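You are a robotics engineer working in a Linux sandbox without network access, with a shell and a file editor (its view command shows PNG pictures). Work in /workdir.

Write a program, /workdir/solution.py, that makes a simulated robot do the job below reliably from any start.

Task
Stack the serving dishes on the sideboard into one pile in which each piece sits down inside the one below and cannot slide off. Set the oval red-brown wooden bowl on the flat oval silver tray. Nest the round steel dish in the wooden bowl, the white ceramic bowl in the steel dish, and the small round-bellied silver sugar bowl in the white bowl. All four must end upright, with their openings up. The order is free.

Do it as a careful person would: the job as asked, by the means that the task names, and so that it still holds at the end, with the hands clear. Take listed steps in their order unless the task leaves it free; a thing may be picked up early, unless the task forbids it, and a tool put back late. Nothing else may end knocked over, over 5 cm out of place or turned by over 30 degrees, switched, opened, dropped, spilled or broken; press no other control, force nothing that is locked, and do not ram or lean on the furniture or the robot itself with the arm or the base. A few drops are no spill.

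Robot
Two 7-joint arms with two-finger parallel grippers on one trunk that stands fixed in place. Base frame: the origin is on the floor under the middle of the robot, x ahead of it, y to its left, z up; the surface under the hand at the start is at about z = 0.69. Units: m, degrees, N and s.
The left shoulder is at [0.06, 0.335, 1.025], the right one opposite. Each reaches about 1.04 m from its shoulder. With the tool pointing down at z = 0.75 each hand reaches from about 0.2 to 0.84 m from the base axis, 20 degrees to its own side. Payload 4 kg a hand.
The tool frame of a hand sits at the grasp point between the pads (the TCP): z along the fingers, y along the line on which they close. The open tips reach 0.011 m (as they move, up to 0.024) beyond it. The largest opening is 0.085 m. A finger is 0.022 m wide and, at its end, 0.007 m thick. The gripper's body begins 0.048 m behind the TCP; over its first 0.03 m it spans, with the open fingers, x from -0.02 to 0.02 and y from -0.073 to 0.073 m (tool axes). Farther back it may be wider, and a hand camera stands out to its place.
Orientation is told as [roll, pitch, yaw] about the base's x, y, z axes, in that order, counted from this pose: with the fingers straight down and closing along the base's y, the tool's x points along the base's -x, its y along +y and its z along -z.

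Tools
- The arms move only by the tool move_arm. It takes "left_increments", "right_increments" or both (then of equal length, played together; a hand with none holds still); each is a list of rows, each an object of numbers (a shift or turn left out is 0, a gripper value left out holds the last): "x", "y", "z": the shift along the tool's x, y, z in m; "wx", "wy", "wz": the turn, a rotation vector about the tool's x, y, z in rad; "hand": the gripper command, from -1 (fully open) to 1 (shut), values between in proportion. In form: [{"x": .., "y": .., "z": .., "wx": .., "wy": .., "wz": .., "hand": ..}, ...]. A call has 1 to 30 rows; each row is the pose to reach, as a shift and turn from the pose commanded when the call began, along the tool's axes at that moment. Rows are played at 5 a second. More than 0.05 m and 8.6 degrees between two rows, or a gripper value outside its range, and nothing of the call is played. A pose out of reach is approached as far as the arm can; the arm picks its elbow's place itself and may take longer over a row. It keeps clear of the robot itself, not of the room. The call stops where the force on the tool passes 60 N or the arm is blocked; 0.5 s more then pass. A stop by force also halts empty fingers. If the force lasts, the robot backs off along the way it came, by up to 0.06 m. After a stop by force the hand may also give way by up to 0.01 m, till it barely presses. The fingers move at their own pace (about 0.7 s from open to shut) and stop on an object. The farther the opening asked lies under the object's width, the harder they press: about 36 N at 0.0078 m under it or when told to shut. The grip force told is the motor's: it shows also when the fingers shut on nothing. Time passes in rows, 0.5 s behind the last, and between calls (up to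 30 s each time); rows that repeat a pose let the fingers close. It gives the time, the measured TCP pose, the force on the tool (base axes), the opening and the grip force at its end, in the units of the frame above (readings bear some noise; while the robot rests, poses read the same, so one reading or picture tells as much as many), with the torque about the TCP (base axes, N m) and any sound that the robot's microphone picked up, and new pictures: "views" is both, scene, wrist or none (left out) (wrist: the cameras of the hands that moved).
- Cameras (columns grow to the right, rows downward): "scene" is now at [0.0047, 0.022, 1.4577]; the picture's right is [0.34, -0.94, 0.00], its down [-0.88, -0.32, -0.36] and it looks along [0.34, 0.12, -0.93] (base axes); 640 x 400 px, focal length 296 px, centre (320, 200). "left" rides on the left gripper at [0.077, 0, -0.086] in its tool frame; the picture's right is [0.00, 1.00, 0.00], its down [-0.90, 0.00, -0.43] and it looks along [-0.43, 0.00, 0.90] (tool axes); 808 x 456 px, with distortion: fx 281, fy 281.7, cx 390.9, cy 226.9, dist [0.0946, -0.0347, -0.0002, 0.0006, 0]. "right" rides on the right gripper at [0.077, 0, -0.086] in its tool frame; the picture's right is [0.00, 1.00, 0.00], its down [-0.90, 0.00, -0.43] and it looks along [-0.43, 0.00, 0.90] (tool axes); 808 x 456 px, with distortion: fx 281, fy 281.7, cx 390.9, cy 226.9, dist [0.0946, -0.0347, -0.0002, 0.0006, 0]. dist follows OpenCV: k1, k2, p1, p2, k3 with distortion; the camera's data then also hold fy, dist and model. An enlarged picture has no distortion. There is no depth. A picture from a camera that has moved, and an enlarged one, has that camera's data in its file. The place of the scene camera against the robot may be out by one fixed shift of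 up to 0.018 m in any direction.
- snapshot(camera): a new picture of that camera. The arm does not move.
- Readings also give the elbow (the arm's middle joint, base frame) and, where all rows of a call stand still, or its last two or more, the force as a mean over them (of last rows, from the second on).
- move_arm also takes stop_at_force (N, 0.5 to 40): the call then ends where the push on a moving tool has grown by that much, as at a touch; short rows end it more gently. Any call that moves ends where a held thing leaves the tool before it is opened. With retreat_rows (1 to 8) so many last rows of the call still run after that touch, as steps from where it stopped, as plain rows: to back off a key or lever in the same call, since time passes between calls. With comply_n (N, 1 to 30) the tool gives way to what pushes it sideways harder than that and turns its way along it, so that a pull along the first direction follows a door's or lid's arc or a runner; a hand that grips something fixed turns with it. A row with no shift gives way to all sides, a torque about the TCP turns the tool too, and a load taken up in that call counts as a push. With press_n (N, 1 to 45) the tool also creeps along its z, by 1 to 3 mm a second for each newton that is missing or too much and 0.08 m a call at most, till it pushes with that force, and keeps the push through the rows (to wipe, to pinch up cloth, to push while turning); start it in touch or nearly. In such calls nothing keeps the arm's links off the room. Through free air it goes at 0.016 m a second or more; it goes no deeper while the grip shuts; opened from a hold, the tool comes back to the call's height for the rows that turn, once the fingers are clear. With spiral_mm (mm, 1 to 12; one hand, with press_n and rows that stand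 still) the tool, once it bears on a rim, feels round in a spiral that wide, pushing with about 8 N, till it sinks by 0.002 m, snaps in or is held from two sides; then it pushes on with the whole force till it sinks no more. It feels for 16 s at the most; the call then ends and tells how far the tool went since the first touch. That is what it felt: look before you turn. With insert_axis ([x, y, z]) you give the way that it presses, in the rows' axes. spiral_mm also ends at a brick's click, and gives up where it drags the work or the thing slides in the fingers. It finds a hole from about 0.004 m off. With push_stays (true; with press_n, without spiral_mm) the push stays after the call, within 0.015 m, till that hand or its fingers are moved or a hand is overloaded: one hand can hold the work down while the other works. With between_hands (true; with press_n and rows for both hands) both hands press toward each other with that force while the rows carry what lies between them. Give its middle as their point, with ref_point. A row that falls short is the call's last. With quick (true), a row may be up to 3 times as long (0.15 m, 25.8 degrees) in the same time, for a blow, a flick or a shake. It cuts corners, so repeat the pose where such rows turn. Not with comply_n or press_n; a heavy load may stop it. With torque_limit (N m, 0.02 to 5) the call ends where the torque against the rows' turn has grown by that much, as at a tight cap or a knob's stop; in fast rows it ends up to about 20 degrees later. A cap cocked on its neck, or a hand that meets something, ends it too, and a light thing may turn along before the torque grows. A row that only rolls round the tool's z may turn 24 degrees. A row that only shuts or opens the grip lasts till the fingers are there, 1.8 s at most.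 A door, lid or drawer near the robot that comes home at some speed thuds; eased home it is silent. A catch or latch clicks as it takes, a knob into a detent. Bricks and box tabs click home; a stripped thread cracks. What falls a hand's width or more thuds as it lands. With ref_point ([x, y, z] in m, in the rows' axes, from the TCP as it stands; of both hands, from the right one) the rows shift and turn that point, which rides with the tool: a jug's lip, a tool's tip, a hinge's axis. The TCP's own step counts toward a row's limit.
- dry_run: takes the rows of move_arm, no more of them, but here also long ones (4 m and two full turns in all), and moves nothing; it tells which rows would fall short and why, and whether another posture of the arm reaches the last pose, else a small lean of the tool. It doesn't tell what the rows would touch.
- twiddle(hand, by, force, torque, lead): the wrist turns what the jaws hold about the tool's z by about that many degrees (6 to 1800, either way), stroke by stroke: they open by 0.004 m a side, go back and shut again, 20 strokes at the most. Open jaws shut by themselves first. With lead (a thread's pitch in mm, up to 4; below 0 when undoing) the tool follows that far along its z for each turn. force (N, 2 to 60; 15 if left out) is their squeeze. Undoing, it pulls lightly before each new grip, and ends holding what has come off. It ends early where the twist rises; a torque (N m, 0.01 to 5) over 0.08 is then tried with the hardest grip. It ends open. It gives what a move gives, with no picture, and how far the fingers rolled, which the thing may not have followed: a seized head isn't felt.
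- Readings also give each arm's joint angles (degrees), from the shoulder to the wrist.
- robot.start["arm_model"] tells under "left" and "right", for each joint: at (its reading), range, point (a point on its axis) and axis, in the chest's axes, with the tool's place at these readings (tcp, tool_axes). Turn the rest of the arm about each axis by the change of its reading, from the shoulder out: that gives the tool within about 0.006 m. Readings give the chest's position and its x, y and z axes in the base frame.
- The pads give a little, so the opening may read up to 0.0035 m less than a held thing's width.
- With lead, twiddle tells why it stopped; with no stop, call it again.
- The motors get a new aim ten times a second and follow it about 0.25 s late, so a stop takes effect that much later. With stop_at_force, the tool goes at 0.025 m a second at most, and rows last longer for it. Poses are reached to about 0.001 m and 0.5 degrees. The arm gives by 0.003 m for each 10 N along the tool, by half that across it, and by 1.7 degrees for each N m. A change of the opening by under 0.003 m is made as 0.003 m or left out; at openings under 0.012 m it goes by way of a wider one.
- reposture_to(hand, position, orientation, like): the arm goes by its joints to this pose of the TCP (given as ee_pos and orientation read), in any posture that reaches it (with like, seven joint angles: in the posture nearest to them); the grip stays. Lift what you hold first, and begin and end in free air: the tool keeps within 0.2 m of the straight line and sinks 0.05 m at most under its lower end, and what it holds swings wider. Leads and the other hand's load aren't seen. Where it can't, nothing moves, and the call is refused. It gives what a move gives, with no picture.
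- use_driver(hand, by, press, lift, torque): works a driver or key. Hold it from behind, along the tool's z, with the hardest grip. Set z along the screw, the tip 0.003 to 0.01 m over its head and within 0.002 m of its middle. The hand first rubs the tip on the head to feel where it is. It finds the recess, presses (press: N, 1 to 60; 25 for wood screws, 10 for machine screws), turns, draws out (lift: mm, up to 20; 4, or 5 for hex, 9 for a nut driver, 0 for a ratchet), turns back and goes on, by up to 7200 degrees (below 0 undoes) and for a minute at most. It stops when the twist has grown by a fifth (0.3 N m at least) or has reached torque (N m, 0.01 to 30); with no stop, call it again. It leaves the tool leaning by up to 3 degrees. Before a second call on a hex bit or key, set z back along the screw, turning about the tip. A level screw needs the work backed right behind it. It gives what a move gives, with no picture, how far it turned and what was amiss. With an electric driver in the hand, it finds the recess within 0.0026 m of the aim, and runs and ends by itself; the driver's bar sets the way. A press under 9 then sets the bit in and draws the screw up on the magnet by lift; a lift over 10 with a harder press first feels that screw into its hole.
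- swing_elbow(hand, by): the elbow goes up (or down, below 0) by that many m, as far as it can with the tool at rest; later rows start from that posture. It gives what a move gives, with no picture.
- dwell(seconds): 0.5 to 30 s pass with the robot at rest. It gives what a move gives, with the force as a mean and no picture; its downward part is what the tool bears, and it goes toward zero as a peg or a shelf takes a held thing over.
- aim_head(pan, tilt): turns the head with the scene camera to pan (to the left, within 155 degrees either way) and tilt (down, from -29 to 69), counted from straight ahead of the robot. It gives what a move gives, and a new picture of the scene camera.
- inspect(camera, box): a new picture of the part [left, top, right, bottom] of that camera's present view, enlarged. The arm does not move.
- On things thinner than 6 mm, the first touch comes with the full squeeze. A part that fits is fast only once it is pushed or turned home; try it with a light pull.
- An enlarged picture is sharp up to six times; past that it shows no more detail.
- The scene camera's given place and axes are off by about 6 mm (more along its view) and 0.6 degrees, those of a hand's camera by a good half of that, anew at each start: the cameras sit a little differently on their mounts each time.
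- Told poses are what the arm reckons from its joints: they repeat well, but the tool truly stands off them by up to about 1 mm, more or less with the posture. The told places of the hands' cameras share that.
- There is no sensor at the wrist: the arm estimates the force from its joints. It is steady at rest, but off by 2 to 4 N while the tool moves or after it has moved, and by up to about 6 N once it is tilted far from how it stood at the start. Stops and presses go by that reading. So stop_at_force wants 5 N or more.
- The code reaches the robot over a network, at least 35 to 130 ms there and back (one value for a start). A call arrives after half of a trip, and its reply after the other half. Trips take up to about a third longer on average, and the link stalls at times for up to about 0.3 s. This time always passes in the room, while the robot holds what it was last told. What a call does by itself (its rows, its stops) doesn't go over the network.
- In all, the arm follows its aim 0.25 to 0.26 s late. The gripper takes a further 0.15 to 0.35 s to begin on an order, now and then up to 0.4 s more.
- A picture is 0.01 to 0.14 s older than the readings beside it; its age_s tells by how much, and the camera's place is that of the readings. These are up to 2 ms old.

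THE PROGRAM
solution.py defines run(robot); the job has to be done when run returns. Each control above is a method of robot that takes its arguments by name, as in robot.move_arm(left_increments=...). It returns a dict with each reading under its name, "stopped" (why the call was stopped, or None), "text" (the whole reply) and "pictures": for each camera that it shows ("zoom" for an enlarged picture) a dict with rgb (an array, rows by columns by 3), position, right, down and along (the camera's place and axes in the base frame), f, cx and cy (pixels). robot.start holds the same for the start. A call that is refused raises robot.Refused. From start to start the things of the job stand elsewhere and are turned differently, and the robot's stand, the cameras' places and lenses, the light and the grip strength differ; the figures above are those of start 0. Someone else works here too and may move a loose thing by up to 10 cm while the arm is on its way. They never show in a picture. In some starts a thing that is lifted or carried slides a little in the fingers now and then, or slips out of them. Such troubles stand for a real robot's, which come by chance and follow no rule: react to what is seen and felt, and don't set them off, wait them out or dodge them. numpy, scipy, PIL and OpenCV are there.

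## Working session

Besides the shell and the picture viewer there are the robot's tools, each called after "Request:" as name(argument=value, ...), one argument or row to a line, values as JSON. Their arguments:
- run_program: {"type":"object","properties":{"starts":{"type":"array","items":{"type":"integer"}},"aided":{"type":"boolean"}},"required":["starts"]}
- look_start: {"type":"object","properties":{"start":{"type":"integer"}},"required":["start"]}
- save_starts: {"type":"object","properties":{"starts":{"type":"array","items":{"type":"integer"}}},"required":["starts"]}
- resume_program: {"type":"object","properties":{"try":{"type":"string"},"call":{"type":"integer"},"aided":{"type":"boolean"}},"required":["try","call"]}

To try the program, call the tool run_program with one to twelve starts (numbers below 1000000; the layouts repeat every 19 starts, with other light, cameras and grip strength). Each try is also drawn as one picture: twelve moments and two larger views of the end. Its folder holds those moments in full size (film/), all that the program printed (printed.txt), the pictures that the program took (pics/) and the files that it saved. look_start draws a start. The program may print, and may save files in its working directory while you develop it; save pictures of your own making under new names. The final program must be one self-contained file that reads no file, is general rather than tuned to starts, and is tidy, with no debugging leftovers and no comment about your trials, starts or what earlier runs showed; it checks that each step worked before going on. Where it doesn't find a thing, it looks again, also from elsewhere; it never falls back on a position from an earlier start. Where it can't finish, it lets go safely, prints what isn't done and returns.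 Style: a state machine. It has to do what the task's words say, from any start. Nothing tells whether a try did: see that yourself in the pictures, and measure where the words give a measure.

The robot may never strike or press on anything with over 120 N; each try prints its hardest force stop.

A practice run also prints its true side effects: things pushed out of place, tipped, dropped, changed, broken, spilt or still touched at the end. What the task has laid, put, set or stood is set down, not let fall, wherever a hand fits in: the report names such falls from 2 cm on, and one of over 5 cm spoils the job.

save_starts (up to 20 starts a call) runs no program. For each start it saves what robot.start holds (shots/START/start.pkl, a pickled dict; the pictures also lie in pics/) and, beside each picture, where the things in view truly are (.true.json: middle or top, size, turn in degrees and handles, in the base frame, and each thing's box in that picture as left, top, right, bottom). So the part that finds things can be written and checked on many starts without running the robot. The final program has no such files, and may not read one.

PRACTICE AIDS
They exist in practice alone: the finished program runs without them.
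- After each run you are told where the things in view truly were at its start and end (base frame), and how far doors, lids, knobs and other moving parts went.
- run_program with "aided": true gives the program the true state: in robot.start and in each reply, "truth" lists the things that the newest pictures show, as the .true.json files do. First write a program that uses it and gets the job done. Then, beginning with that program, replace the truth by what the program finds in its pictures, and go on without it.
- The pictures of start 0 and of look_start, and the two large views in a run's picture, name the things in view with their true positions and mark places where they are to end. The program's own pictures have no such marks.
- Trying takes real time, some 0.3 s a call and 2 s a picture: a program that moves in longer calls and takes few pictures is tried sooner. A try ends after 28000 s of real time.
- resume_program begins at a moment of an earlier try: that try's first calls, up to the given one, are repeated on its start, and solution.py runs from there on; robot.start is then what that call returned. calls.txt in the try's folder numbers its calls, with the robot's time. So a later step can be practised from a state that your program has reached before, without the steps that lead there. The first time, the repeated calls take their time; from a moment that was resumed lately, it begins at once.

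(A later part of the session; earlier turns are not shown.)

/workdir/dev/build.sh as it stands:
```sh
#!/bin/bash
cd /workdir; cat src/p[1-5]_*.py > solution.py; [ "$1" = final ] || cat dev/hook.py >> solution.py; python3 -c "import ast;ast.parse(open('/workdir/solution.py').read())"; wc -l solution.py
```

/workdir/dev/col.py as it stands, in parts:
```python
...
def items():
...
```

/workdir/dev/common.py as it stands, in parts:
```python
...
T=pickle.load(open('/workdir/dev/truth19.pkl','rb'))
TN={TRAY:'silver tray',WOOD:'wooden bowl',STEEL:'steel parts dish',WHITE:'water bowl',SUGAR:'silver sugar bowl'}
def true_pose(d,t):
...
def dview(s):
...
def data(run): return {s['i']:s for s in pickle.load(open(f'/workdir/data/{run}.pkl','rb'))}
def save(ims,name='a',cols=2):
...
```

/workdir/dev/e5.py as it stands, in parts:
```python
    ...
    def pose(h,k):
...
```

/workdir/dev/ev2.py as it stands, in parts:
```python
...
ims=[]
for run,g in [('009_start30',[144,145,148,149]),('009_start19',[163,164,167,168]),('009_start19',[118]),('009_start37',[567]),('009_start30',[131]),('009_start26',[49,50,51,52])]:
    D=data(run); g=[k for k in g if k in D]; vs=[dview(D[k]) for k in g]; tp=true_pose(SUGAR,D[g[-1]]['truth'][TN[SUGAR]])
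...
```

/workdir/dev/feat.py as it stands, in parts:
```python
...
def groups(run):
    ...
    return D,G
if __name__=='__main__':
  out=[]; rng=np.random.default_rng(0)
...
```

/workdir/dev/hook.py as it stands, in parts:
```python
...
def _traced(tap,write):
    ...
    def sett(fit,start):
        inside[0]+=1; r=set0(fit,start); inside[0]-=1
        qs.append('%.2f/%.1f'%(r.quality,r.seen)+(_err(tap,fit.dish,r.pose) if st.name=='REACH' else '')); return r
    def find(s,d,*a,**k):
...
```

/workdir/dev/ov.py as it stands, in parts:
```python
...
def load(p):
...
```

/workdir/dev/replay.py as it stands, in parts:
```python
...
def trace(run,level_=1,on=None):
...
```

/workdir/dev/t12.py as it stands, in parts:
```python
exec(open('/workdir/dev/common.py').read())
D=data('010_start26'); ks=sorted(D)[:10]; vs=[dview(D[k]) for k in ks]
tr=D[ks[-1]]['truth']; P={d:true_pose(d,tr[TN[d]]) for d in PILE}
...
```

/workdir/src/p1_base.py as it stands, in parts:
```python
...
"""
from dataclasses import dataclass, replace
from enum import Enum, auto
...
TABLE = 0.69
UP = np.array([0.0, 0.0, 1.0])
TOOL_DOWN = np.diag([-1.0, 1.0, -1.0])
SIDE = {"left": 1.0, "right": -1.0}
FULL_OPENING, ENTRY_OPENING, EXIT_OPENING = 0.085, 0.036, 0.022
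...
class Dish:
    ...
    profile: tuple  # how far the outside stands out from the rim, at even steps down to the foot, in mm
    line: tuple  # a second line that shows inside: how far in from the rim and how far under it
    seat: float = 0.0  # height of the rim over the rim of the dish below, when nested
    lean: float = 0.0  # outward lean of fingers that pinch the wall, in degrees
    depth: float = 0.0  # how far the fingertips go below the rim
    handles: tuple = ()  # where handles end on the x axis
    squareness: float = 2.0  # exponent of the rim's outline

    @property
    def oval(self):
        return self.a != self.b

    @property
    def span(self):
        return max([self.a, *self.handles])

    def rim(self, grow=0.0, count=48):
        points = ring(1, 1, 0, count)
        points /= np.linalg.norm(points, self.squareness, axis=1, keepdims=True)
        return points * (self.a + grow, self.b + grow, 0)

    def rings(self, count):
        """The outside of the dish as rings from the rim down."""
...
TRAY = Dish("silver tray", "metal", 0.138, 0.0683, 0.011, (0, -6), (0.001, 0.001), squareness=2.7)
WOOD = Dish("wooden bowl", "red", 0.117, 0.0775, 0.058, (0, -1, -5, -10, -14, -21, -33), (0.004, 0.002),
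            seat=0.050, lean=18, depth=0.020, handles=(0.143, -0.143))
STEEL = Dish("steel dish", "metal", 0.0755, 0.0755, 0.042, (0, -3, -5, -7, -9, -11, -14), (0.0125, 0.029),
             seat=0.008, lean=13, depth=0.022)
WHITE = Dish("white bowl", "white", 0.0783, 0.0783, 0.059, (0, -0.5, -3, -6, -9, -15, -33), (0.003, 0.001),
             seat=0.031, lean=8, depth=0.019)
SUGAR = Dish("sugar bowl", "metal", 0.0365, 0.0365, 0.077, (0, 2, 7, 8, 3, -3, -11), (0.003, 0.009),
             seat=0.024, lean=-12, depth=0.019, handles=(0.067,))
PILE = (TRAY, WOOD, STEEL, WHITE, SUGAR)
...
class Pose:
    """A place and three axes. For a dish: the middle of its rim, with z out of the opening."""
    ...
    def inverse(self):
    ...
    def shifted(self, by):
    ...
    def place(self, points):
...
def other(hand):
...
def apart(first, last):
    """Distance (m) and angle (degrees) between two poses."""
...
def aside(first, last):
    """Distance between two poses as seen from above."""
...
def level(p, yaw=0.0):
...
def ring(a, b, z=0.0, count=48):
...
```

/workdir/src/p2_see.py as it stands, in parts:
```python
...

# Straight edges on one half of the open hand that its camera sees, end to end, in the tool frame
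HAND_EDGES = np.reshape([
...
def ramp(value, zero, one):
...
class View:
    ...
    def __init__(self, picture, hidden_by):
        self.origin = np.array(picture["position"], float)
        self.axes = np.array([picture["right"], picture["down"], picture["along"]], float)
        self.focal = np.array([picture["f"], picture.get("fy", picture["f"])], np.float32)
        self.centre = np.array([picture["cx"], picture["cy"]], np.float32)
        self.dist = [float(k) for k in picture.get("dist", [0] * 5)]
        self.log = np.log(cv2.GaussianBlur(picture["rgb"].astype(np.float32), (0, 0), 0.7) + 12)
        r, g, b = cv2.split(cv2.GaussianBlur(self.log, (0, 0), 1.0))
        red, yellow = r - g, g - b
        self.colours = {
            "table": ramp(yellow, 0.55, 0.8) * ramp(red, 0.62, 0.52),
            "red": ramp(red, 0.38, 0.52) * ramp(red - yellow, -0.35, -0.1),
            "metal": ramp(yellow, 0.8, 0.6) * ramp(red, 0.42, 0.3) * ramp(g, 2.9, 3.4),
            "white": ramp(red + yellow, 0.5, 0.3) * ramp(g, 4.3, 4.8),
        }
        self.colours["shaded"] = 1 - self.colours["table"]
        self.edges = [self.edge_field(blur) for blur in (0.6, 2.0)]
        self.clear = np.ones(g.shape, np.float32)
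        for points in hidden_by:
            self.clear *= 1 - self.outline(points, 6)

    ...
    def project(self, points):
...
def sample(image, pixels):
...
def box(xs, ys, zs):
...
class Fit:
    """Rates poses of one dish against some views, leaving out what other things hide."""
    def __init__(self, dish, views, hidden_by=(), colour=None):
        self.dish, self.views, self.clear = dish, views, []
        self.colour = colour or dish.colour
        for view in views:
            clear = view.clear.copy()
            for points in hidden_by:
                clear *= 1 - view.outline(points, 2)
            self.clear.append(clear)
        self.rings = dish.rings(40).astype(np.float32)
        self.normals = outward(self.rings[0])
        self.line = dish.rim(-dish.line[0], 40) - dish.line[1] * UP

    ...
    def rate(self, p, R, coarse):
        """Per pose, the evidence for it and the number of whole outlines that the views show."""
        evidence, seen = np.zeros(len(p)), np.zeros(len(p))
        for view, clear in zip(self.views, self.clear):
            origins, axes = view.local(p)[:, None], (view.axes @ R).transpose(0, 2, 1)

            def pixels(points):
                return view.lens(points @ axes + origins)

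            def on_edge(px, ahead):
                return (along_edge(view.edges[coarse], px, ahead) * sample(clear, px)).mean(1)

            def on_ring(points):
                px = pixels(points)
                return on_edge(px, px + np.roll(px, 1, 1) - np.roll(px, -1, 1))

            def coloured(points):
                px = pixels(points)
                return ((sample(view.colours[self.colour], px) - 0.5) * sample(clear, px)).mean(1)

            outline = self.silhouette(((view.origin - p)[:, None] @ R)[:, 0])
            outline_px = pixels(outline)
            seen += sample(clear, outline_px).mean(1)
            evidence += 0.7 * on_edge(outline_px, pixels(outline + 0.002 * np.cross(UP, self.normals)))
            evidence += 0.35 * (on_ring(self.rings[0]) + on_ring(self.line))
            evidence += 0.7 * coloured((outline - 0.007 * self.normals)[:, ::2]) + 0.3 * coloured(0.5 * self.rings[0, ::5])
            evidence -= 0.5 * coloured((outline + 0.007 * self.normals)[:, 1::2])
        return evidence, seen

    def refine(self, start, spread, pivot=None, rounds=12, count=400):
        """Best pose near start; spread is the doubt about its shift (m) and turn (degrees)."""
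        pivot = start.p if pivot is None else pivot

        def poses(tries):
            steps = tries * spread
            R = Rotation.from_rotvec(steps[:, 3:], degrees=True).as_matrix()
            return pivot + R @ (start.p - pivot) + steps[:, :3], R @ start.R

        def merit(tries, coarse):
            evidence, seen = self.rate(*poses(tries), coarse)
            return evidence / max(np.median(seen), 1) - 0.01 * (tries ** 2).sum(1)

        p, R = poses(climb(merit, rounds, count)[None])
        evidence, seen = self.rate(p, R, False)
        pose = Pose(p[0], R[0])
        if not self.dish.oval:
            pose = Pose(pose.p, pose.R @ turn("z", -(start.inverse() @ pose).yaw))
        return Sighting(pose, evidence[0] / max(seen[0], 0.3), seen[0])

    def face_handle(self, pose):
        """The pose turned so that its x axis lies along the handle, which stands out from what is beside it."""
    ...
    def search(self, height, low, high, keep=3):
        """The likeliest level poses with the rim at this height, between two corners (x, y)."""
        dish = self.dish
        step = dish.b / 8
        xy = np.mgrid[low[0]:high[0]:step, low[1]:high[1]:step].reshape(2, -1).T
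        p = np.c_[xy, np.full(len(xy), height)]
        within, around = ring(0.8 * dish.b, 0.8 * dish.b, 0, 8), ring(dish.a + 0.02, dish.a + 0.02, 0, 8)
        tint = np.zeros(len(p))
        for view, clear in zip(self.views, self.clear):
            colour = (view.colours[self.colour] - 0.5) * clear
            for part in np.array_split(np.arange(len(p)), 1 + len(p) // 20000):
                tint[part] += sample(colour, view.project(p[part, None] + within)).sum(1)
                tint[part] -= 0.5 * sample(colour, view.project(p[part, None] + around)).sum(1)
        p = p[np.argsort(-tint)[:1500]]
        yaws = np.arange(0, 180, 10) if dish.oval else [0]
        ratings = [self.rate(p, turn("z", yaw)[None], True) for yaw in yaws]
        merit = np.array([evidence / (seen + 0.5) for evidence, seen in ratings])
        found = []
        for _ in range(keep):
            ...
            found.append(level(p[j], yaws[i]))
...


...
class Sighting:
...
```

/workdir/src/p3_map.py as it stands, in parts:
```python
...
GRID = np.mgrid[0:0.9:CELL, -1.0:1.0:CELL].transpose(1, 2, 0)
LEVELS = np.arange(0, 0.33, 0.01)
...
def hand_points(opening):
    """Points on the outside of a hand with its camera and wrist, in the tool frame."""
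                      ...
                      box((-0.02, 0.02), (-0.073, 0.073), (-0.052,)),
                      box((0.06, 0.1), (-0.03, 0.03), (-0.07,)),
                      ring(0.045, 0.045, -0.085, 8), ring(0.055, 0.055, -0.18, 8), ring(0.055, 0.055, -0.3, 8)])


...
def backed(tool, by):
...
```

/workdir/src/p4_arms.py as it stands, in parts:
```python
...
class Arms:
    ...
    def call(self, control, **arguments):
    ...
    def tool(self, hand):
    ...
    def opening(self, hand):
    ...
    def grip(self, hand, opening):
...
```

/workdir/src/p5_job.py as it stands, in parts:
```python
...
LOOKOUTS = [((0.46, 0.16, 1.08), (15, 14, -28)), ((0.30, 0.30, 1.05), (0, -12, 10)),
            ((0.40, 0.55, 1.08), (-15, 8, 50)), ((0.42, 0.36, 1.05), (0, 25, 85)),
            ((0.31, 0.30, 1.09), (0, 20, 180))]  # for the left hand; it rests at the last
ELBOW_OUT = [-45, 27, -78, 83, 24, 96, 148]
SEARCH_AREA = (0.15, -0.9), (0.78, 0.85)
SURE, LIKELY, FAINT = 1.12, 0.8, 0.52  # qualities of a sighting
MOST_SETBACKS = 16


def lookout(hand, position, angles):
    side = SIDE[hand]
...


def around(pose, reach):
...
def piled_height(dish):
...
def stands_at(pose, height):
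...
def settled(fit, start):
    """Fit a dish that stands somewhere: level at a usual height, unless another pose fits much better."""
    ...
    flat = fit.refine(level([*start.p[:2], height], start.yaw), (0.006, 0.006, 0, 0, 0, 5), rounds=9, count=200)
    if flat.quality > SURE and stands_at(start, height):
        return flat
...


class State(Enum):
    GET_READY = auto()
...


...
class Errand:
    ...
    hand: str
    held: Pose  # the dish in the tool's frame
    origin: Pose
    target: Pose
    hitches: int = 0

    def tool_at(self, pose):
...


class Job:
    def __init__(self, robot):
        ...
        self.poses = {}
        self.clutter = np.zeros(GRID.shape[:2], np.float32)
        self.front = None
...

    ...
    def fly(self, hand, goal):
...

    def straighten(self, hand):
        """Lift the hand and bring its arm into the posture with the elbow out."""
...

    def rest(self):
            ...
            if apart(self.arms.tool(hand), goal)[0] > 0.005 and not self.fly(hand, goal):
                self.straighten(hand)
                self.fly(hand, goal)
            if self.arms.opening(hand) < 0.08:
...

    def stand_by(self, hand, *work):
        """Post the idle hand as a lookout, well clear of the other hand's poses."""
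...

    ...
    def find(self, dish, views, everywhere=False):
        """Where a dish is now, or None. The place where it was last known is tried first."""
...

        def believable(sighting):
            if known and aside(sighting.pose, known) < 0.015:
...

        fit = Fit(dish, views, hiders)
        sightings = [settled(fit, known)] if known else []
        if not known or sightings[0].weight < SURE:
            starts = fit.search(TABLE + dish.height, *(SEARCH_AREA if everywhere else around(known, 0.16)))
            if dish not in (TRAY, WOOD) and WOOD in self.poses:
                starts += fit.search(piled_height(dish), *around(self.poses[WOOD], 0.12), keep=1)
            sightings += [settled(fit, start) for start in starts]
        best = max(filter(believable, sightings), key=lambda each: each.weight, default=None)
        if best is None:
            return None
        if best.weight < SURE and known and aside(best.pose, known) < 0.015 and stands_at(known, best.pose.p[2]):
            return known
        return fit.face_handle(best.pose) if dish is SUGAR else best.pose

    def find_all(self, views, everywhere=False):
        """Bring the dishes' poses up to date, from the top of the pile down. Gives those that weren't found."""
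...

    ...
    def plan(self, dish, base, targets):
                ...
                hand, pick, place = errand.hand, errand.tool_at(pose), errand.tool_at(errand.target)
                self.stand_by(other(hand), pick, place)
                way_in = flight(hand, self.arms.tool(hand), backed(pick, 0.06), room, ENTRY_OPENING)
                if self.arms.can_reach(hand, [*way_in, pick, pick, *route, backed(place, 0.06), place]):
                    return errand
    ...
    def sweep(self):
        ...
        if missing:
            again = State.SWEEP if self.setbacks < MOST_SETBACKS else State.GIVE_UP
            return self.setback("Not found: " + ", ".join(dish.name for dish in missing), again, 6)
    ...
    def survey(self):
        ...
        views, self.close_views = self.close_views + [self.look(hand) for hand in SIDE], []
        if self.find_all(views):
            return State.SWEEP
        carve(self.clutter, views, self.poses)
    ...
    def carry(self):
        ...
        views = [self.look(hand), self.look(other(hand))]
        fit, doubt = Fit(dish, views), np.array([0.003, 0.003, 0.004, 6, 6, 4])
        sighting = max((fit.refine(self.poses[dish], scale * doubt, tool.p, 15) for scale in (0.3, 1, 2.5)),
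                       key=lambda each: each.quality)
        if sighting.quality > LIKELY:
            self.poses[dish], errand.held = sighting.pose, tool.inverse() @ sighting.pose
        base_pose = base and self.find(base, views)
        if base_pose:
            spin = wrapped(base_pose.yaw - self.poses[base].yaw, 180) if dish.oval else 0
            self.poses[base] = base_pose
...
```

View /workdir/dev/a.png

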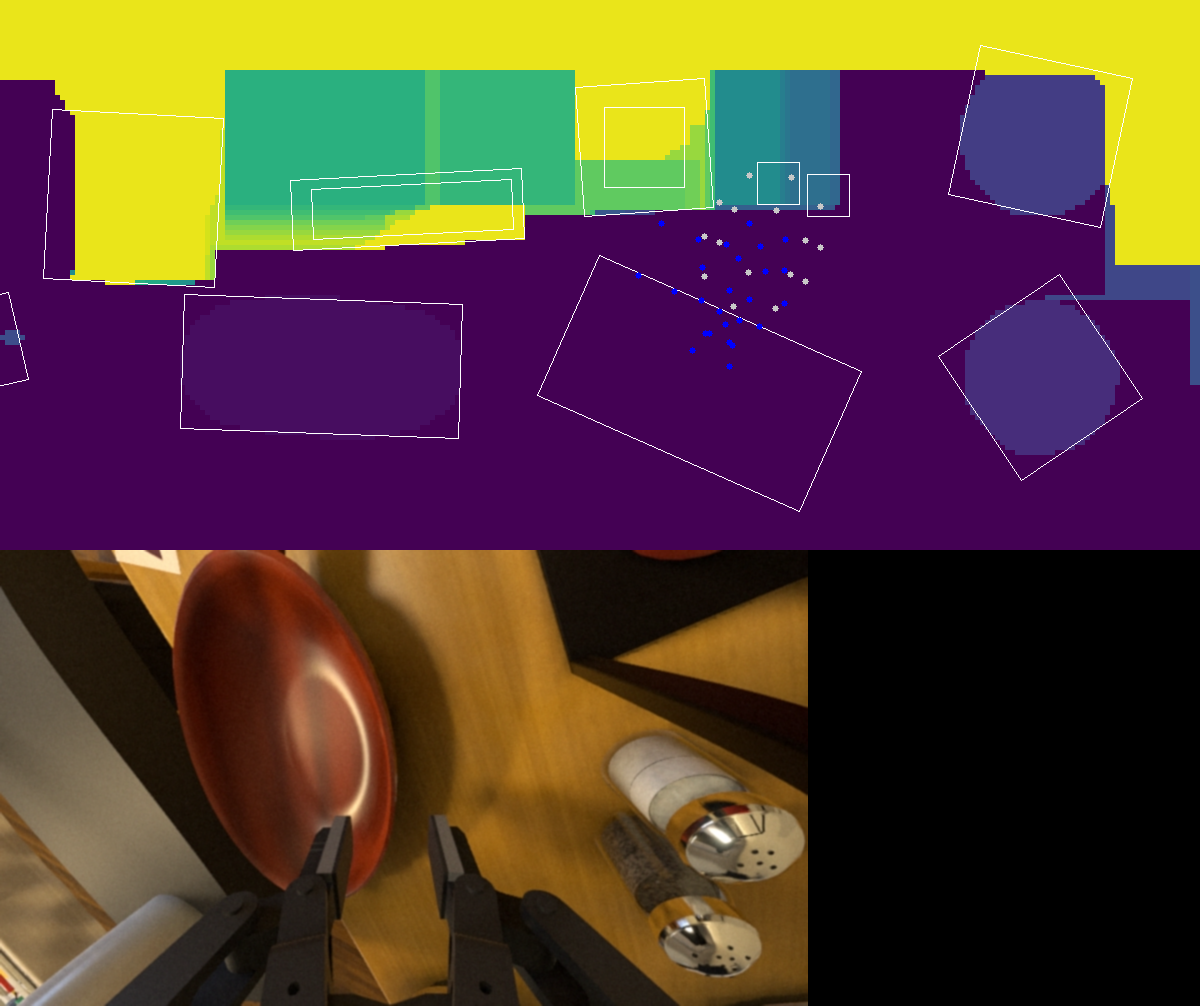

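```bash
cd /workdir; cat > dev/t13.py <<'E'
exec(open('/workdir/dev/common.py').read())
# pictures in which one hand sees the other hand's camera, from different directions
c=[]
for run in ('010_start26','010_start37','009_start37','009_start30'):
    D=data(run)
    for i,s in D.items():
        far=Pose(*s['tools'][other(s['hand'])][:2]); p=s['pic']; cam=far.place(np.array([.077,0,-.086])); d=cam-np.array(p['position']); loc=np.array([p['right'],p['down'],p['along']])@d
        if loc[2]>0.1 and abs(loc[0]/loc[2])<1.15 and -0.65<loc[1]/loc[2]<0.3: c.append((np.linalg.norm(d),run,i,far.R.T@d/np.linalg.norm(d)))
c.sort(key=lambda x:x[0]); ch=[]
for x in c:
    if all(x[3]@y[3]<0.93 for y in ch): ch.append(x)
ims=[]
for dist,run,i,u in ch[:6]:
    s=data(run)[i]; v=dview(s); far=Pose(*s['tools'][other(s['hand'])][:2]); c0=v.project(far.place(np.array([[.03,0,-.09]])))[0]; k=dist*8.5
    M=np.array([[k,0,250-k*c0[0]],[0,k,250-k*c0[1]]]); im=cv2.warpAffine(v.rgb,M,(500,500),flags=cv2.INTER_CUBIC); im=(255*(im/255)**.6).astype(np.uint8)
    for p in v.project(far.place(hand_points(s['tools'][other(s['hand'])][2]))): q=M@[*p,1]; cv2.circle(im,(int(q[0]),int(q[1])),2,(0,255,0),-1)
    for p in v.project(far.place(box((.06,.1),(-.03,.03),(-.07,)))): q=M@[*p,1]; cv2.circle(im,(int(q[0]),int(q[1])),3,(255,0,0),-1)
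    cv2.putText(im,f'{run} {i} {np.round(u,1)}',(3,12),0,0.45,(0,255,255),1); ims.append(im)
save(ims,cols=3)
E
python dev/t13.py
```

```text
(no output)
```

View /workdir/dev/a.png

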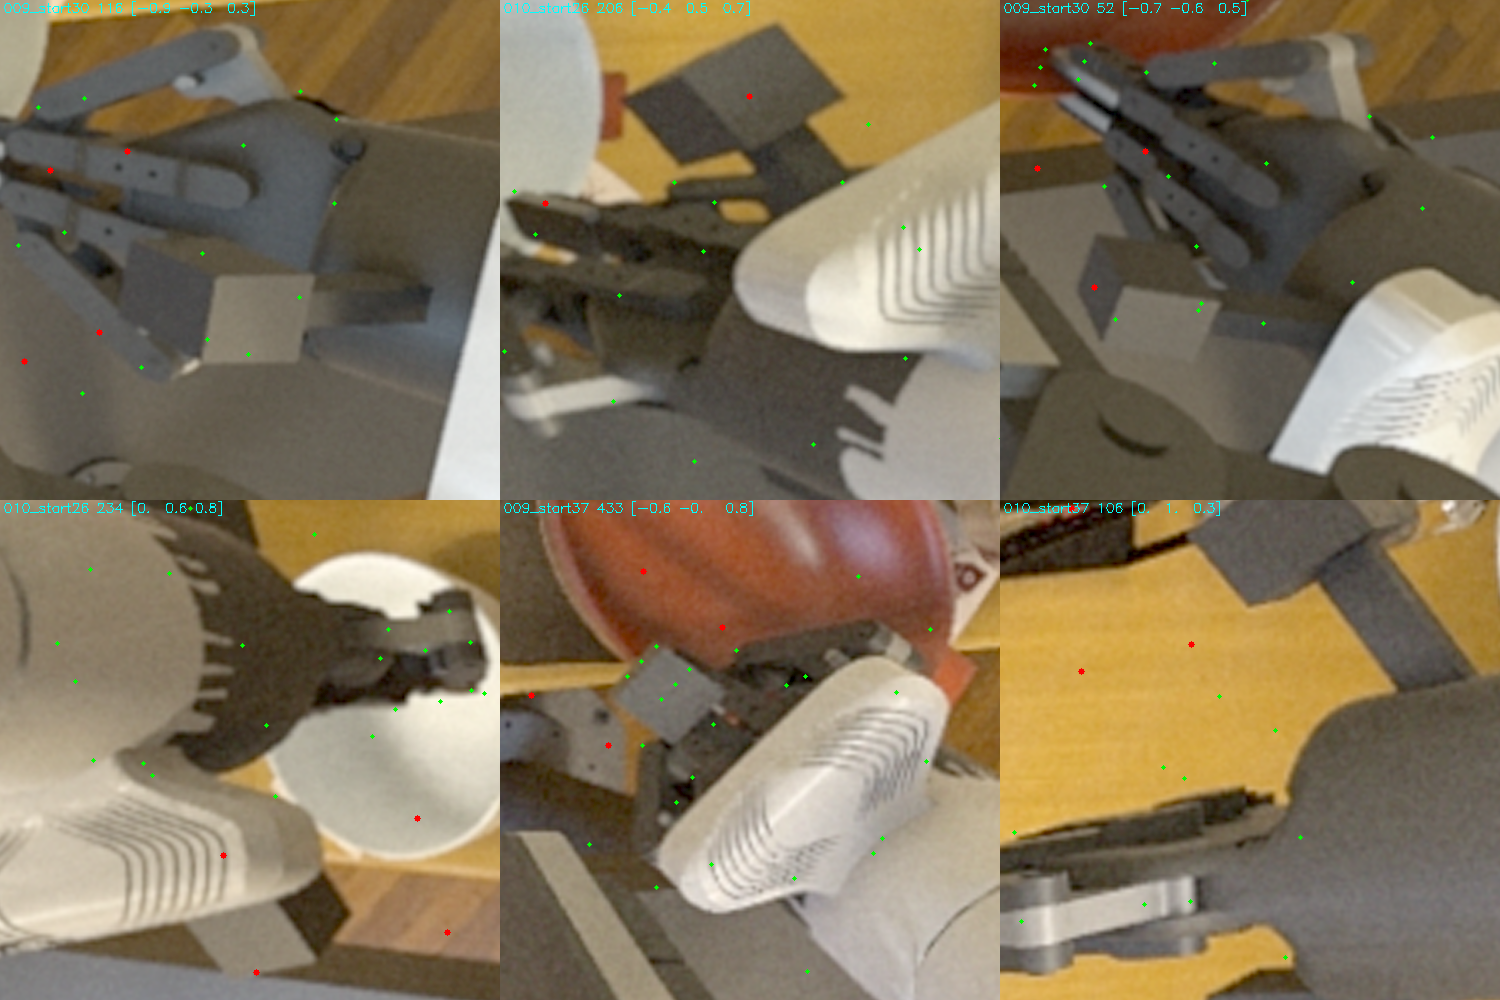

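```bash
cd /workdir; cp -r src src_010; python - <<'E'
import re
def sub(f,a,b):
    s=open(f).read(); assert s.count(a)==1,(f,a,s.count(a)); open(f,'w').write(s.replace(a,b))
p1,p2,p3,p4,p5=['src/'+x for x in('p1_base.py','p2_see.py','p3_map.py','p4_arms.py','p5_job.py')]
sub(p1,'import dataclass, replace','import dataclass')
sub(p1,'lean=18, depth=0.020','lean=20, depth=0.027')
sub(p1,'lean=13, depth=0.022','lean=19, depth=0.024')
sub(p1,'lean=8, depth=0.019','lean=14, depth=0.026')
sub(p1,'lean=-12, depth=0.019','lean=-13, depth=0.023')
sub(p1,'"sugar bowl", "metal"','"sugar bowl", "dark"')
sub(p2,'''        self.colours["shaded"] = 1 - self.colours["table"]
''','''        table_light = np.average(g, weights=self.colours["table"] * np.exp(2 * g) + 1)
        self.colours["dark"] = ramp(g - float(table_light), -0.3, -0.65)
        self.colours["shaded"] = 1 - self.colours["table"]
''')
sub(p2,'''0.7 * coloured((outline - 0.007 * self.normals)[:, ::2]) + 0.3 * coloured(0.5 * self.rings[0, ::5])''','''0.7 * coloured(self.mouth[::2]) + 0.3 * coloured(0.5 * self.rings[0, ::5])''')
sub(p2,'''        self.line = dish''','''        self.mouth = dish.rim(-0.01, 40)
        self.line = dish''')
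sub(p2,'''    def refine(self, start, spread, pivot=None, rounds=12, count=400):
        """Best pose near start; spread is the doubt about its shift (m) and turn (degrees)."""
        pivot = start.p if pivot is None else pivot

        def poses(tries):
            steps = tries * spread
            R = Rotation.from_rotvec(steps[:, 3:], degrees=True).as_matrix()
            return pivot + R @ (start.p - pivot) + steps[:, :3], R @ start.R
''','''    def refine(self, start, spread, frame=None, rounds=12, count=400):
        """Best pose near start; spread is the doubt about its shift (m) and turn (degrees) in a frame."""
        frame = frame or level(start.p)

        def poses(tries):
            steps = tries * spread
            R = Rotation.from_rotvec(steps[:, 3:] @ frame.R.T, degrees=True).as_matrix()
            return frame.place(steps[:, :3]) + R @ (start.p - frame.p), R @ start.R
''')
sub(p2,'''        within, around = ring(0.8 * dish.b, 0.8 * dish.b, 0, 8), ring(dish.a + 0.02, dish.a + 0.02, 0, 8)
        tint = np.zeros(len(p))
        for view, clear in zip(self.views, self.clear):
            colour = (view.colours[self.colour] - 0.5) * clear
            for part in np.array_split(np.arange(len(p)), 1 + len(p) // 20000):
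                tint[part] += sample(colour, view.project(p[part, None] + within)).sum(1)
                tint[part] -= 0.5 * sample(colour, view.project(p[part, None] + around)).sum(1)
        p = p[np.argsort(-tint)[:1500]]
''','''        within, around = ring(0.75 * dish.b, 0.75 * dish.b, 0, 8), ring(dish.a + 0.02, dish.a + 0.02, 0, 8)
        tint, seen = np.zeros(len(p)), np.ones(len(p))
        for view, clear in zip(self.views, self.clear):
            colour = (view.colours[self.colour] - 0.5) * clear
            for part in np.array_split(np.arange(len(p)), 1 + len(p) // 20000):
                inner, outer = view.project(p[part, None] + within), view.project(p[part, None] + around)
                tint[part] += (sample(colour, inner) - 0.7 * sample(colour, outer)).mean(1)
                seen[part] += sample(clear, inner).mean(1)
        p = p[np.argsort(-tint / seen)[:1500]]
''')
s=open(p2).read(); i=s.index('    @property\n    def weight'); open(p2,'w').write(s[:i]+'''    @property
    def support(self):
        """Above zero where the views speak for the pose, below where they speak against it."""
        return (self.quality - LIKELY) * self.seen
''')
sub(p2,'''# Straight edges on''','''SURE, LIKELY, FAINT = 1.12, 0.8, 0.52  # qualities of a sighting

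# Straight edges on''')
sub(p5,'SURE, LIKELY, FAINT = 1.12, 0.8, 0.52  # qualities of a sighting\n','')
sub(p3,'''                      box((0.06, 0.1), (-0.03, 0.03), (-0.07,)),
                      ring(0.045, 0.045, -0.085, 8), ring(0.055, 0.055, -0.18, 8), ring(0.055, 0.055, -0.3, 8)])''','''                      box((0.065, 0.1), (-0.018, 0.018), (-0.078,)),
                      box((0.045, 0.075), (-0.052, 0, 0.052), (-0.14,)),
                      ring(0.042, 0.042, -0.085, 8), ring(0.045, 0.045, -0.18, 8), ring(0.055, 0.055, -0.3, 8)])''')
# ---- job
sub(p5,'''    if flat.quality > SURE and stands_at(start, height):''','''    if flat.quality > SURE and stands_at(start, TABLE + fit.dish.height):''')
sub(p5,'''    held: Pose  # the dish in the tool's frame
    origin: Pose
    target: Pose
    hitches: int = 0
''','''    pinched: Pose  # the dish in the tool's frame, as planned
    origin: Pose
    target: Pose
    hitches: int = 0

    def __post_init__(self):
        self.held = self.pinched  # the same, as last seen
''')
sub(p5,'self.clutter = np.zeros(GRID.shape[:2], np.float32)','self.clutter = np.full(GRID.shape[:2], LEVELS[-1], np.float32)')
s=open(p5).read(); i=s.index('    def straighten'); j=s.index('    def stand_by')
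open(p5,'w').write(s[:i]+'''    def straighten(self, hand, yaw=127):
        """Lift the hand to its own side and bring its arm into the posture with the elbow out."""
        goal, joints = lookout(hand, (0.42, 0.3, 1.1), (0, 0, yaw)), np.subtract(ELBOW_OUT, [0] * 6 + [yaw])
        if apart(self.arms.tool(hand), goal)[0] > 0.005:
            self.fly(hand, goal)
        if abs(joints - self.arms.readings[hand + "_joint angles"]).max() > 15:
            try:
                self.arms.call("reposture_to", hand=hand, position=goal.p.tolist(),
                               orientation=[0, 0, SIDE[hand] * yaw], like=joints.tolist())
            except self.robot.Refused:
                print(f"The {hand} arm keeps its posture.")

    def rest(self):
        """Both hands to their resting lookouts, the lower one first."""
        for hand in sorted(SIDE, key=lambda each: self.arms.tool(each).p[2]):
            goal = lookout(hand, *LOOKOUTS[-1])
            if apart(self.arms.tool(hand), goal)[0] > 0.005:
                self.straighten(hand)
                self.fly(hand, goal)
            if self.arms.opening(hand) < 0.08:
                self.arms.grip(hand, FULL_OPENING)

'''+s[j:])
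s=open(p5).read(); i=s.index('        def believable'); j=s.index('    def find_all')
open(p5,'w').write(s[:i]+'''        fit = Fit(dish, views, hiders)
        best = stay = settled(fit, known) if known else Sighting(None, 0, 0)
        if stay.quality < SURE or stay.seen < 0.5:
            starts = fit.search(TABLE + dish.height, *(SEARCH_AREA if everywhere else around(known, 0.16)))
            if dish not in (TRAY, WOOD) and WOOD in self.poses:
                starts += fit.search(piled_height(dish), *around(self.poses[WOOD], 0.12), keep=1)
            best = max((settled(fit, start) for start in starts), key=lambda each: each.support)
            if best.support < max(stay.support, 0) + 0.3:
                best = stay
        if best.support > 0.3:
            return fit.face_handle(best.pose) if dish is SUGAR else best.pose
        return known if stay.support > -0.15 else None

'''+s[j:])
sub(p5,'''                self.stand_by(other(hand), pick, place)
''','''                self.stand_by(other(hand), pick, place)
                self.straighten(hand)
''')
sub(p5,'''            self.straighten(hand)
        return State.SWEEP''','''            self.straighten(hand, 0)
        return State.SWEEP''')
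sub(p5,'again = State.SWEEP if','again = State.GET_READY if')
sub(p5,'''        if self.find_all(views):
            return State.SWEEP''','''        if self.find_all(views):
            return State.GET_READY''')
sub(p5,'''        fit, doubt = Fit(dish, views), np.array([0.003, 0.003, 0.004, 6, 6, 4])
        sighting = max((fit.refine(self.poses[dish], scale * doubt, tool.p, 15) for scale in (0.3, 1, 2.5)),
                       key=lambda each: each.quality)
        if sighting.quality > LIKELY:
            self.poses[dish], errand.held = sighting.pose, tool.inverse() @ sighting.pose
        base_pose = base and self.find(base, views)
        if base_pose:
''','''        sighting = in_hand(Fit(dish, views), tool, errand.pinched)
        if sighting.quality > LIKELY:
            self.poses[dish], errand.held = sighting.pose, tool.inverse() @ sighting.pose
        base_pose = base and self.find(base, views)
        if base_pose and aside(base_pose, self.poses[base]) > 0.008:
''')
sub(p5,'''class State(Enum):''','''def in_hand(fit, tool, pinched):
    """Fit a dish whose wall is between the pads: it can slide out of them and swing about their middle."""
    pads = backed(tool, -0.012)
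    slid = [fit.refine(backed(tool, -slide) @ pinched, (0.003, 0.0015, 0.003, 2, 3, 2), pads) for slide in (0, 0.007, 0.014)]
    best = max(slid, key=lambda each: each.quality)
    swung = fit.refine(tool @ pinched, (0.006, 0.002, 0.008, 4, 12, 4), pads, rounds=15)
    return swung if swung.quality > best.quality + 0.2 else best


class State(Enum):''')
E
grep -n "ELBOW_OUT =" src/p5_job.py; python - <<'E'
exec(open('/workdir/dev/common.py').read())
# posture at the gate by the arm model
log=pickle.load(open('/workdir/runs/010_start26/log.pkl','rb')); 
for h in SIDE:
    m=log[0][2]['arm_model'][h]
    def fk(q):
        P=Pose(np.array(m['tcp']),np.array(m['tool_axes']).T)
        for k in range(6,-1,-1):
            R=Rotation.from_rotvec(np.radians(q[k]-m['at'][k])*np.array(m['axis'][k])).as_matrix(); c=np.array(m['point'][k]); P=Pose(c+R@(P.p-c),R@P.R)
        return P.shifted(1.0247*UP)
    for q in ([-45,27,-78,83,24,96,148],[-45,27,-78,83,24,96,21],[-55,26,-92,92,26,82,21],[-50,27,-86,89,26,86,21]):
        P=fk(q); print(h,q,P.p.round(3),Rotation.from_matrix(P.R@TOOL_DOWN).as_euler('xyz',degrees=True).round())
E
```

```text
8:ELBOW_OUT = [-45, 27, -78, 83, 24, 96, 148]
left [-45, 27, -78, 83, 24, 96, 148] [0.419 0.304 1.102] [1. 6. 1.]
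left [-45, 27, -78, 83, 24, 96, 21] [0.419 0.304 1.102] [  4.  -4. 128.]
left [-55, 26, -92, 92, 26, 82, 21] [0.428 0.263 1.096] [ -3.   7. 121.]
left [-50, 27, -86, 89, 26, 86, 21] [0.432 0.276 1.091] [ -0.   3. 123.]
right [-45, 27, -78, 83, 24, 96, 148] [ 0.419 -0.304  1.102] [-1.  6. -1.]
right [-45, 27, -78, 83, 24, 96, 21] [ 0.419 -0.304  1.102] [  -4.   -4. -128.]
right [-55, 26, -92, 92, 26, 82, 21] [ 0.428 -0.263  1.096] [   3.    7. -121.]
right [-50, 27, -86, 89, 26, 86, 21] [ 0.432 -0.276  1.091] [   0.    3. -123.]
```

```bash
cd /workdir; sed -i 's/^ELBOW_OUT = .*/ELBOW_OUT = [-45, 26, -80, 87, 24, 88, 148]/' src/p5_job.py; cat > dev/ev3.py <<'E'
"""ev3.py RUN..: find_all on sweeps from scratch; the sugar bowl's qualities elsewhere"""
exec(open('/workdir/dev/feat.py').read().split("if __name__")[0])
class Rb: start={}
set0=settled; qs=[]
def settled(f,s): r=set0(f,s); qs.append('%.2f/%.1f'%(r.quality,r.seen)); return r
for run in sys.argv[1:]:
    D,G=groups(run); ks=sorted(D); sw=[ks[:10]]+([ [k for k in ks if 425<=k<=446] ] if run=='010_start26' else [])
    for g in sw:
        vs=[dview(D[k]) for k in g]; tr=D[g[-1]]['truth']; j=Job(Rb); line=[]
        for d in reversed(PILE):
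            qs.clear(); p=j.find(d,vs,True)
            if p: j.poses[d]=p
            line.append('%s %s %s'%(d.name[:5],' '.join(qs),np.round(1e3*(p.p-true_pose(d,tr[TN[d]]).p)).astype(int).tolist() if p else None))
            if d is WHITE and g[0]>100: break
        print(run,g[-1],' | '.join(line),flush=True)
    out=[]; done=set()
    for g in G[1:]:
        s=D[g[-1]]; t=s['truth'][TN[SUGAR]]; tp=true_pose(SUGAR,t)
        key=(tuple(np.round(tp.p,2)),tuple(np.round(np.concatenate([D[k]['tools'][D[k]['hand']][0] for k in g]),1)))
        if key in done or not any(TN[SUGAR] in D[k]['fresh'] for k in g) or not any(abs(tp.p[2]-h)<.005 for h in (0.767,0.814)): continue
        done.add(key); r=set0(Fit(SUGAR,[dview(D[k]) for k in g]),tp)
        if r.seen>.5: out.append('%d:%.2f/%.1f%s%s'%(g[-1],r.quality,r.seen,'P' if tp.p[2]>.8 else '',' t%.0f/%d'%(r.pose.tilt,t['tilt']) if t['tilt']>3 or r.pose.tilt else ''))
    print('   sugar',' '.join(out),flush=True)
E
export OMP_NUM_THREADS=1 OPENBLAS_NUM_THREADS=1; time (python dev/ev3.py 010_start26 008_start19 > /tmp/a.txt & python dev/ev3.py 010_start37 010_start19 009_start30 > /tmp/b.txt; wait); cat /tmp/a.txt /tmp/b.txt
```

```text
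010_start26 24 sugar 1.15/4.5 0.58/6.5 0.61/4.7 [1, 2, -1] | white 1.60/4.3 0.69/4.1 1.43/4.3 [0, -1, 0] | steel 1.65/4.2 0.67/3.7 0.58/2.0 [0, -1, 0] | woode 1.36/5.8 0.68/5.0 0.59/5.9 [1, -1, 0] | silve 1.57/6.5 0.66/3.8 0.59/6.7 [1, 1, 1]
010_start26 446 sugar 1.09/3.6 0.57/4.7 0.57/4.6 [1, 1, -1] | white 1.14/6.3 0.70/6.2 0.48/6.6 [2, -5, -28]
   sugar 33:1.36/1.0 38:1.26/1.0 t0/0 49:1.37/1.0 t0/0 52:1.37/1.0 55:1.36/1.0 60:1.36/1.0 t0/0 76:1.16/1.0 79:1.16/1.0 82:1.15/1.0 85:0.84/1.5 106:1.24/1.0 109:1.23/1.0 112:1.24/1.0 t0/0 121:1.23/1.0 t0/0 124:1.24/1.0 149:1.28/1.0 152:1.27/1.0 175:1.27/1.0 198:1.23/1.0 201:1.24/1.0 t0/0 206:1.23/1.0 t0/0 217:0.73/0.6 226:0.74/0.8 258:1.04/0.7 272:0.91/0.6 t19/0 274:1.07/1.0 t0/0 276:1.31/1.0 278:1.39/1.0 280:1.23/1.0 300:1.38/1.0 347:0.14/1.0 t0/0 349:-0.06/1.0 352:0.27/1.5 367:1.05/1.5 390:0.78/0.7 395:0.91/2.0 414:1.31/0.9 t0/0 416:1.12/1.0 419:0.91/1.9 424:1.32/0.9 429:1.33/1.0 431:1.11/1.0 435:1.28/0.8 t0/0
008_start19 24 sugar 1.29/5.0 0.64/6.8 0.65/6.8 [0, 1, -1] | white 1.54/5.3 1.54/5.3 0.40/3.6 [2, -1, 0] | steel 1.51/6.2 0.76/3.9 0.95/6.5 [1, 0, 0] | woode 1.38/6.5 0.70/6.4 0.56/6.4 [2, 0, 0] | silve 1.68/6.1 0.78/6.1 0.80/3.5 [0, 1, 1]
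   sugar 35:1.39/1.0 38:1.38/1.0 41:1.39/1.0 46:1.39/1.0 51:1.29/1.0 54:1.30/1.0 56:1.18/1.0 58:1.45/1.0 60:1.41/1.0 t0/0 84:1.49/1.0 87:1.48/1.0 90:1.01/1.4 t0/0 110:1.39/1.0 112:1.38/1.0 136:1.47/1.0 139:1.45/1.0 t0/0 150:1.34/1.1 160:1.19/1.0 t0/0
010_start37 24 sugar 1.14/4.3 0.58/6.8 0.55/6.9 [0, 1, -1] | white 1.57/4.7 0.72/5.5 0.32/2.2 [-2, 0, 0] | steel 1.62/5.6 0.57/1.8 0.61/6.4 [-2, 0, 0] | woode 1.34/6.6 0.70/6.7 1.07/6.7 [0, -1, 0] | silve 1.50/6.1 0.75/3.7 0.62/6.8 [1, 0, 1]
   sugar 35:1.29/1.0 38:1.30/1.0 41:1.30/1.0 t0/0 46:1.27/1.0 51:1.24/1.0 62:1.18/1.0 t0/0 65:1.18/1.0 68:0.92/1.4 71:0.90/2.0 92:1.18/1.0 101:0.96/1.5 106:1.10/1.7 116:1.26/0.9 t0/0 143:0.62/1.9P t7/58 148:0.58/1.4P t0/58
010_start19 24 sugar 1.29/5.0 0.62/6.8 0.64/6.8 [0, 1, -1] | white 1.56/5.3 1.55/5.3 0.41/3.6 [2, -1, 0] | steel 1.51/6.2 0.76/4.0 0.96/6.5 [1, 0, 0] | woode 1.37/6.5 0.68/6.4 0.47/3.3 [2, 0, 0] | silve 1.65/6.1 0.82/6.0 0.81/3.4 [0, 1, 1]
   sugar 35:1.45/1.0 t0/0 38:1.45/1.0 t0/0 41:1.45/1.0 47:1.45/1.0 t0/0 52:1.29/1.0 63:1.47/1.0 66:1.46/1.0 t0/0 77:1.11/2.0 t0/0 93:1.49/1.0 96:1.47/1.0 107:1.37/1.1 118:1.40/0.9 132:1.08/1.9P 137:1.46/1.0P
009_start30 24 sugar 1.25/4.5 0.52/4.5 0.50/5.6 [0, 1, -1] | white 1.66/3.8 0.65/4.4 0.93/3.9 [-1, -1, 0] | steel 1.64/4.4 0.66/2.0 0.65/3.6 [-1, -1, 0] | woode 1.45/6.2 0.66/6.0 0.84/6.4 [0, -2, 0] | silve 1.56/6.2 0.76/5.4 0.63/6.8 [0, 0, 1]
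   sugar 34:1.23/1.0 t0/0 46:1.19/1.0 t0/0 49:1.17/1.0 t0/0 52:1.17/1.0 t0/0 74:1.36/1.0 t0/0 77:1.36/1.0 t0/0 83:1.04/2.0 t0/0 88:1.09/2.0 t0/0 104:1.21/1.0 113:1.19/1.0 t0/0 116:1.04/1.3 t0/0 131:1.35/1.0 t0/0 145:1.09/2.0P 149:1.08/1.6P 152:1.01/1.0P 154:1.54/1.0P 158:1.28/1.0P 160:1.35/1.0P 180:1.27/1.0P
real	1m27.311s
user	2m36.998s
sys	0m1.639s
```

```bash
cd /workdir; dev/build.sh; python -c "import solution"; cat > dev/brief.py <<'E'
"""brief.py RUNGLOB: the noteworthy lines of traces"""
import sys,glob,re
for f in sorted(glob.glob(f'/workdir/runs/{sys.argv[1]}*/trace.txt')):
    L=open(f).read().splitlines(); print('==',f[14:-10],L[-1][:8])
    held=[]
    for l in L:
        m=re.search(r'HELD ([\d.,-]+)/([\d.]+) (?:e(\S+))?(.*?) lean(\S+) pitch(\S+) deep(\S+)',l)
        if m: held.append('%.2f %s%s p%s d%s'%(max(map(float,m[1].split(','))),'e'+m[3] if m[3] else '',''.join(re.findall(r' t\d+/\d+',m[4])),m[6],m[7]))
        if ' LOWER' in l[:16] and held: print('      ',held[0],' ..',held[-1],'min q',min(h[:4] for h in held),l[16:][-14:], '!!' if '!!' in l else ''); held=[]
        elif 'CHOOSE' in l[:16] or any(k in l for k in ('>>>','**MOVED','!!','SHORT','NONE','SOUND','GET_READY')) or l is [x for x in L if 'SURVEY' in x[:16] or 'SWEEP' in x[:16]][-1]: print(l[:int(sys.argv[2]) if len(sys.argv)>2 else 230])
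E
```

```text
1190 solution.py
```

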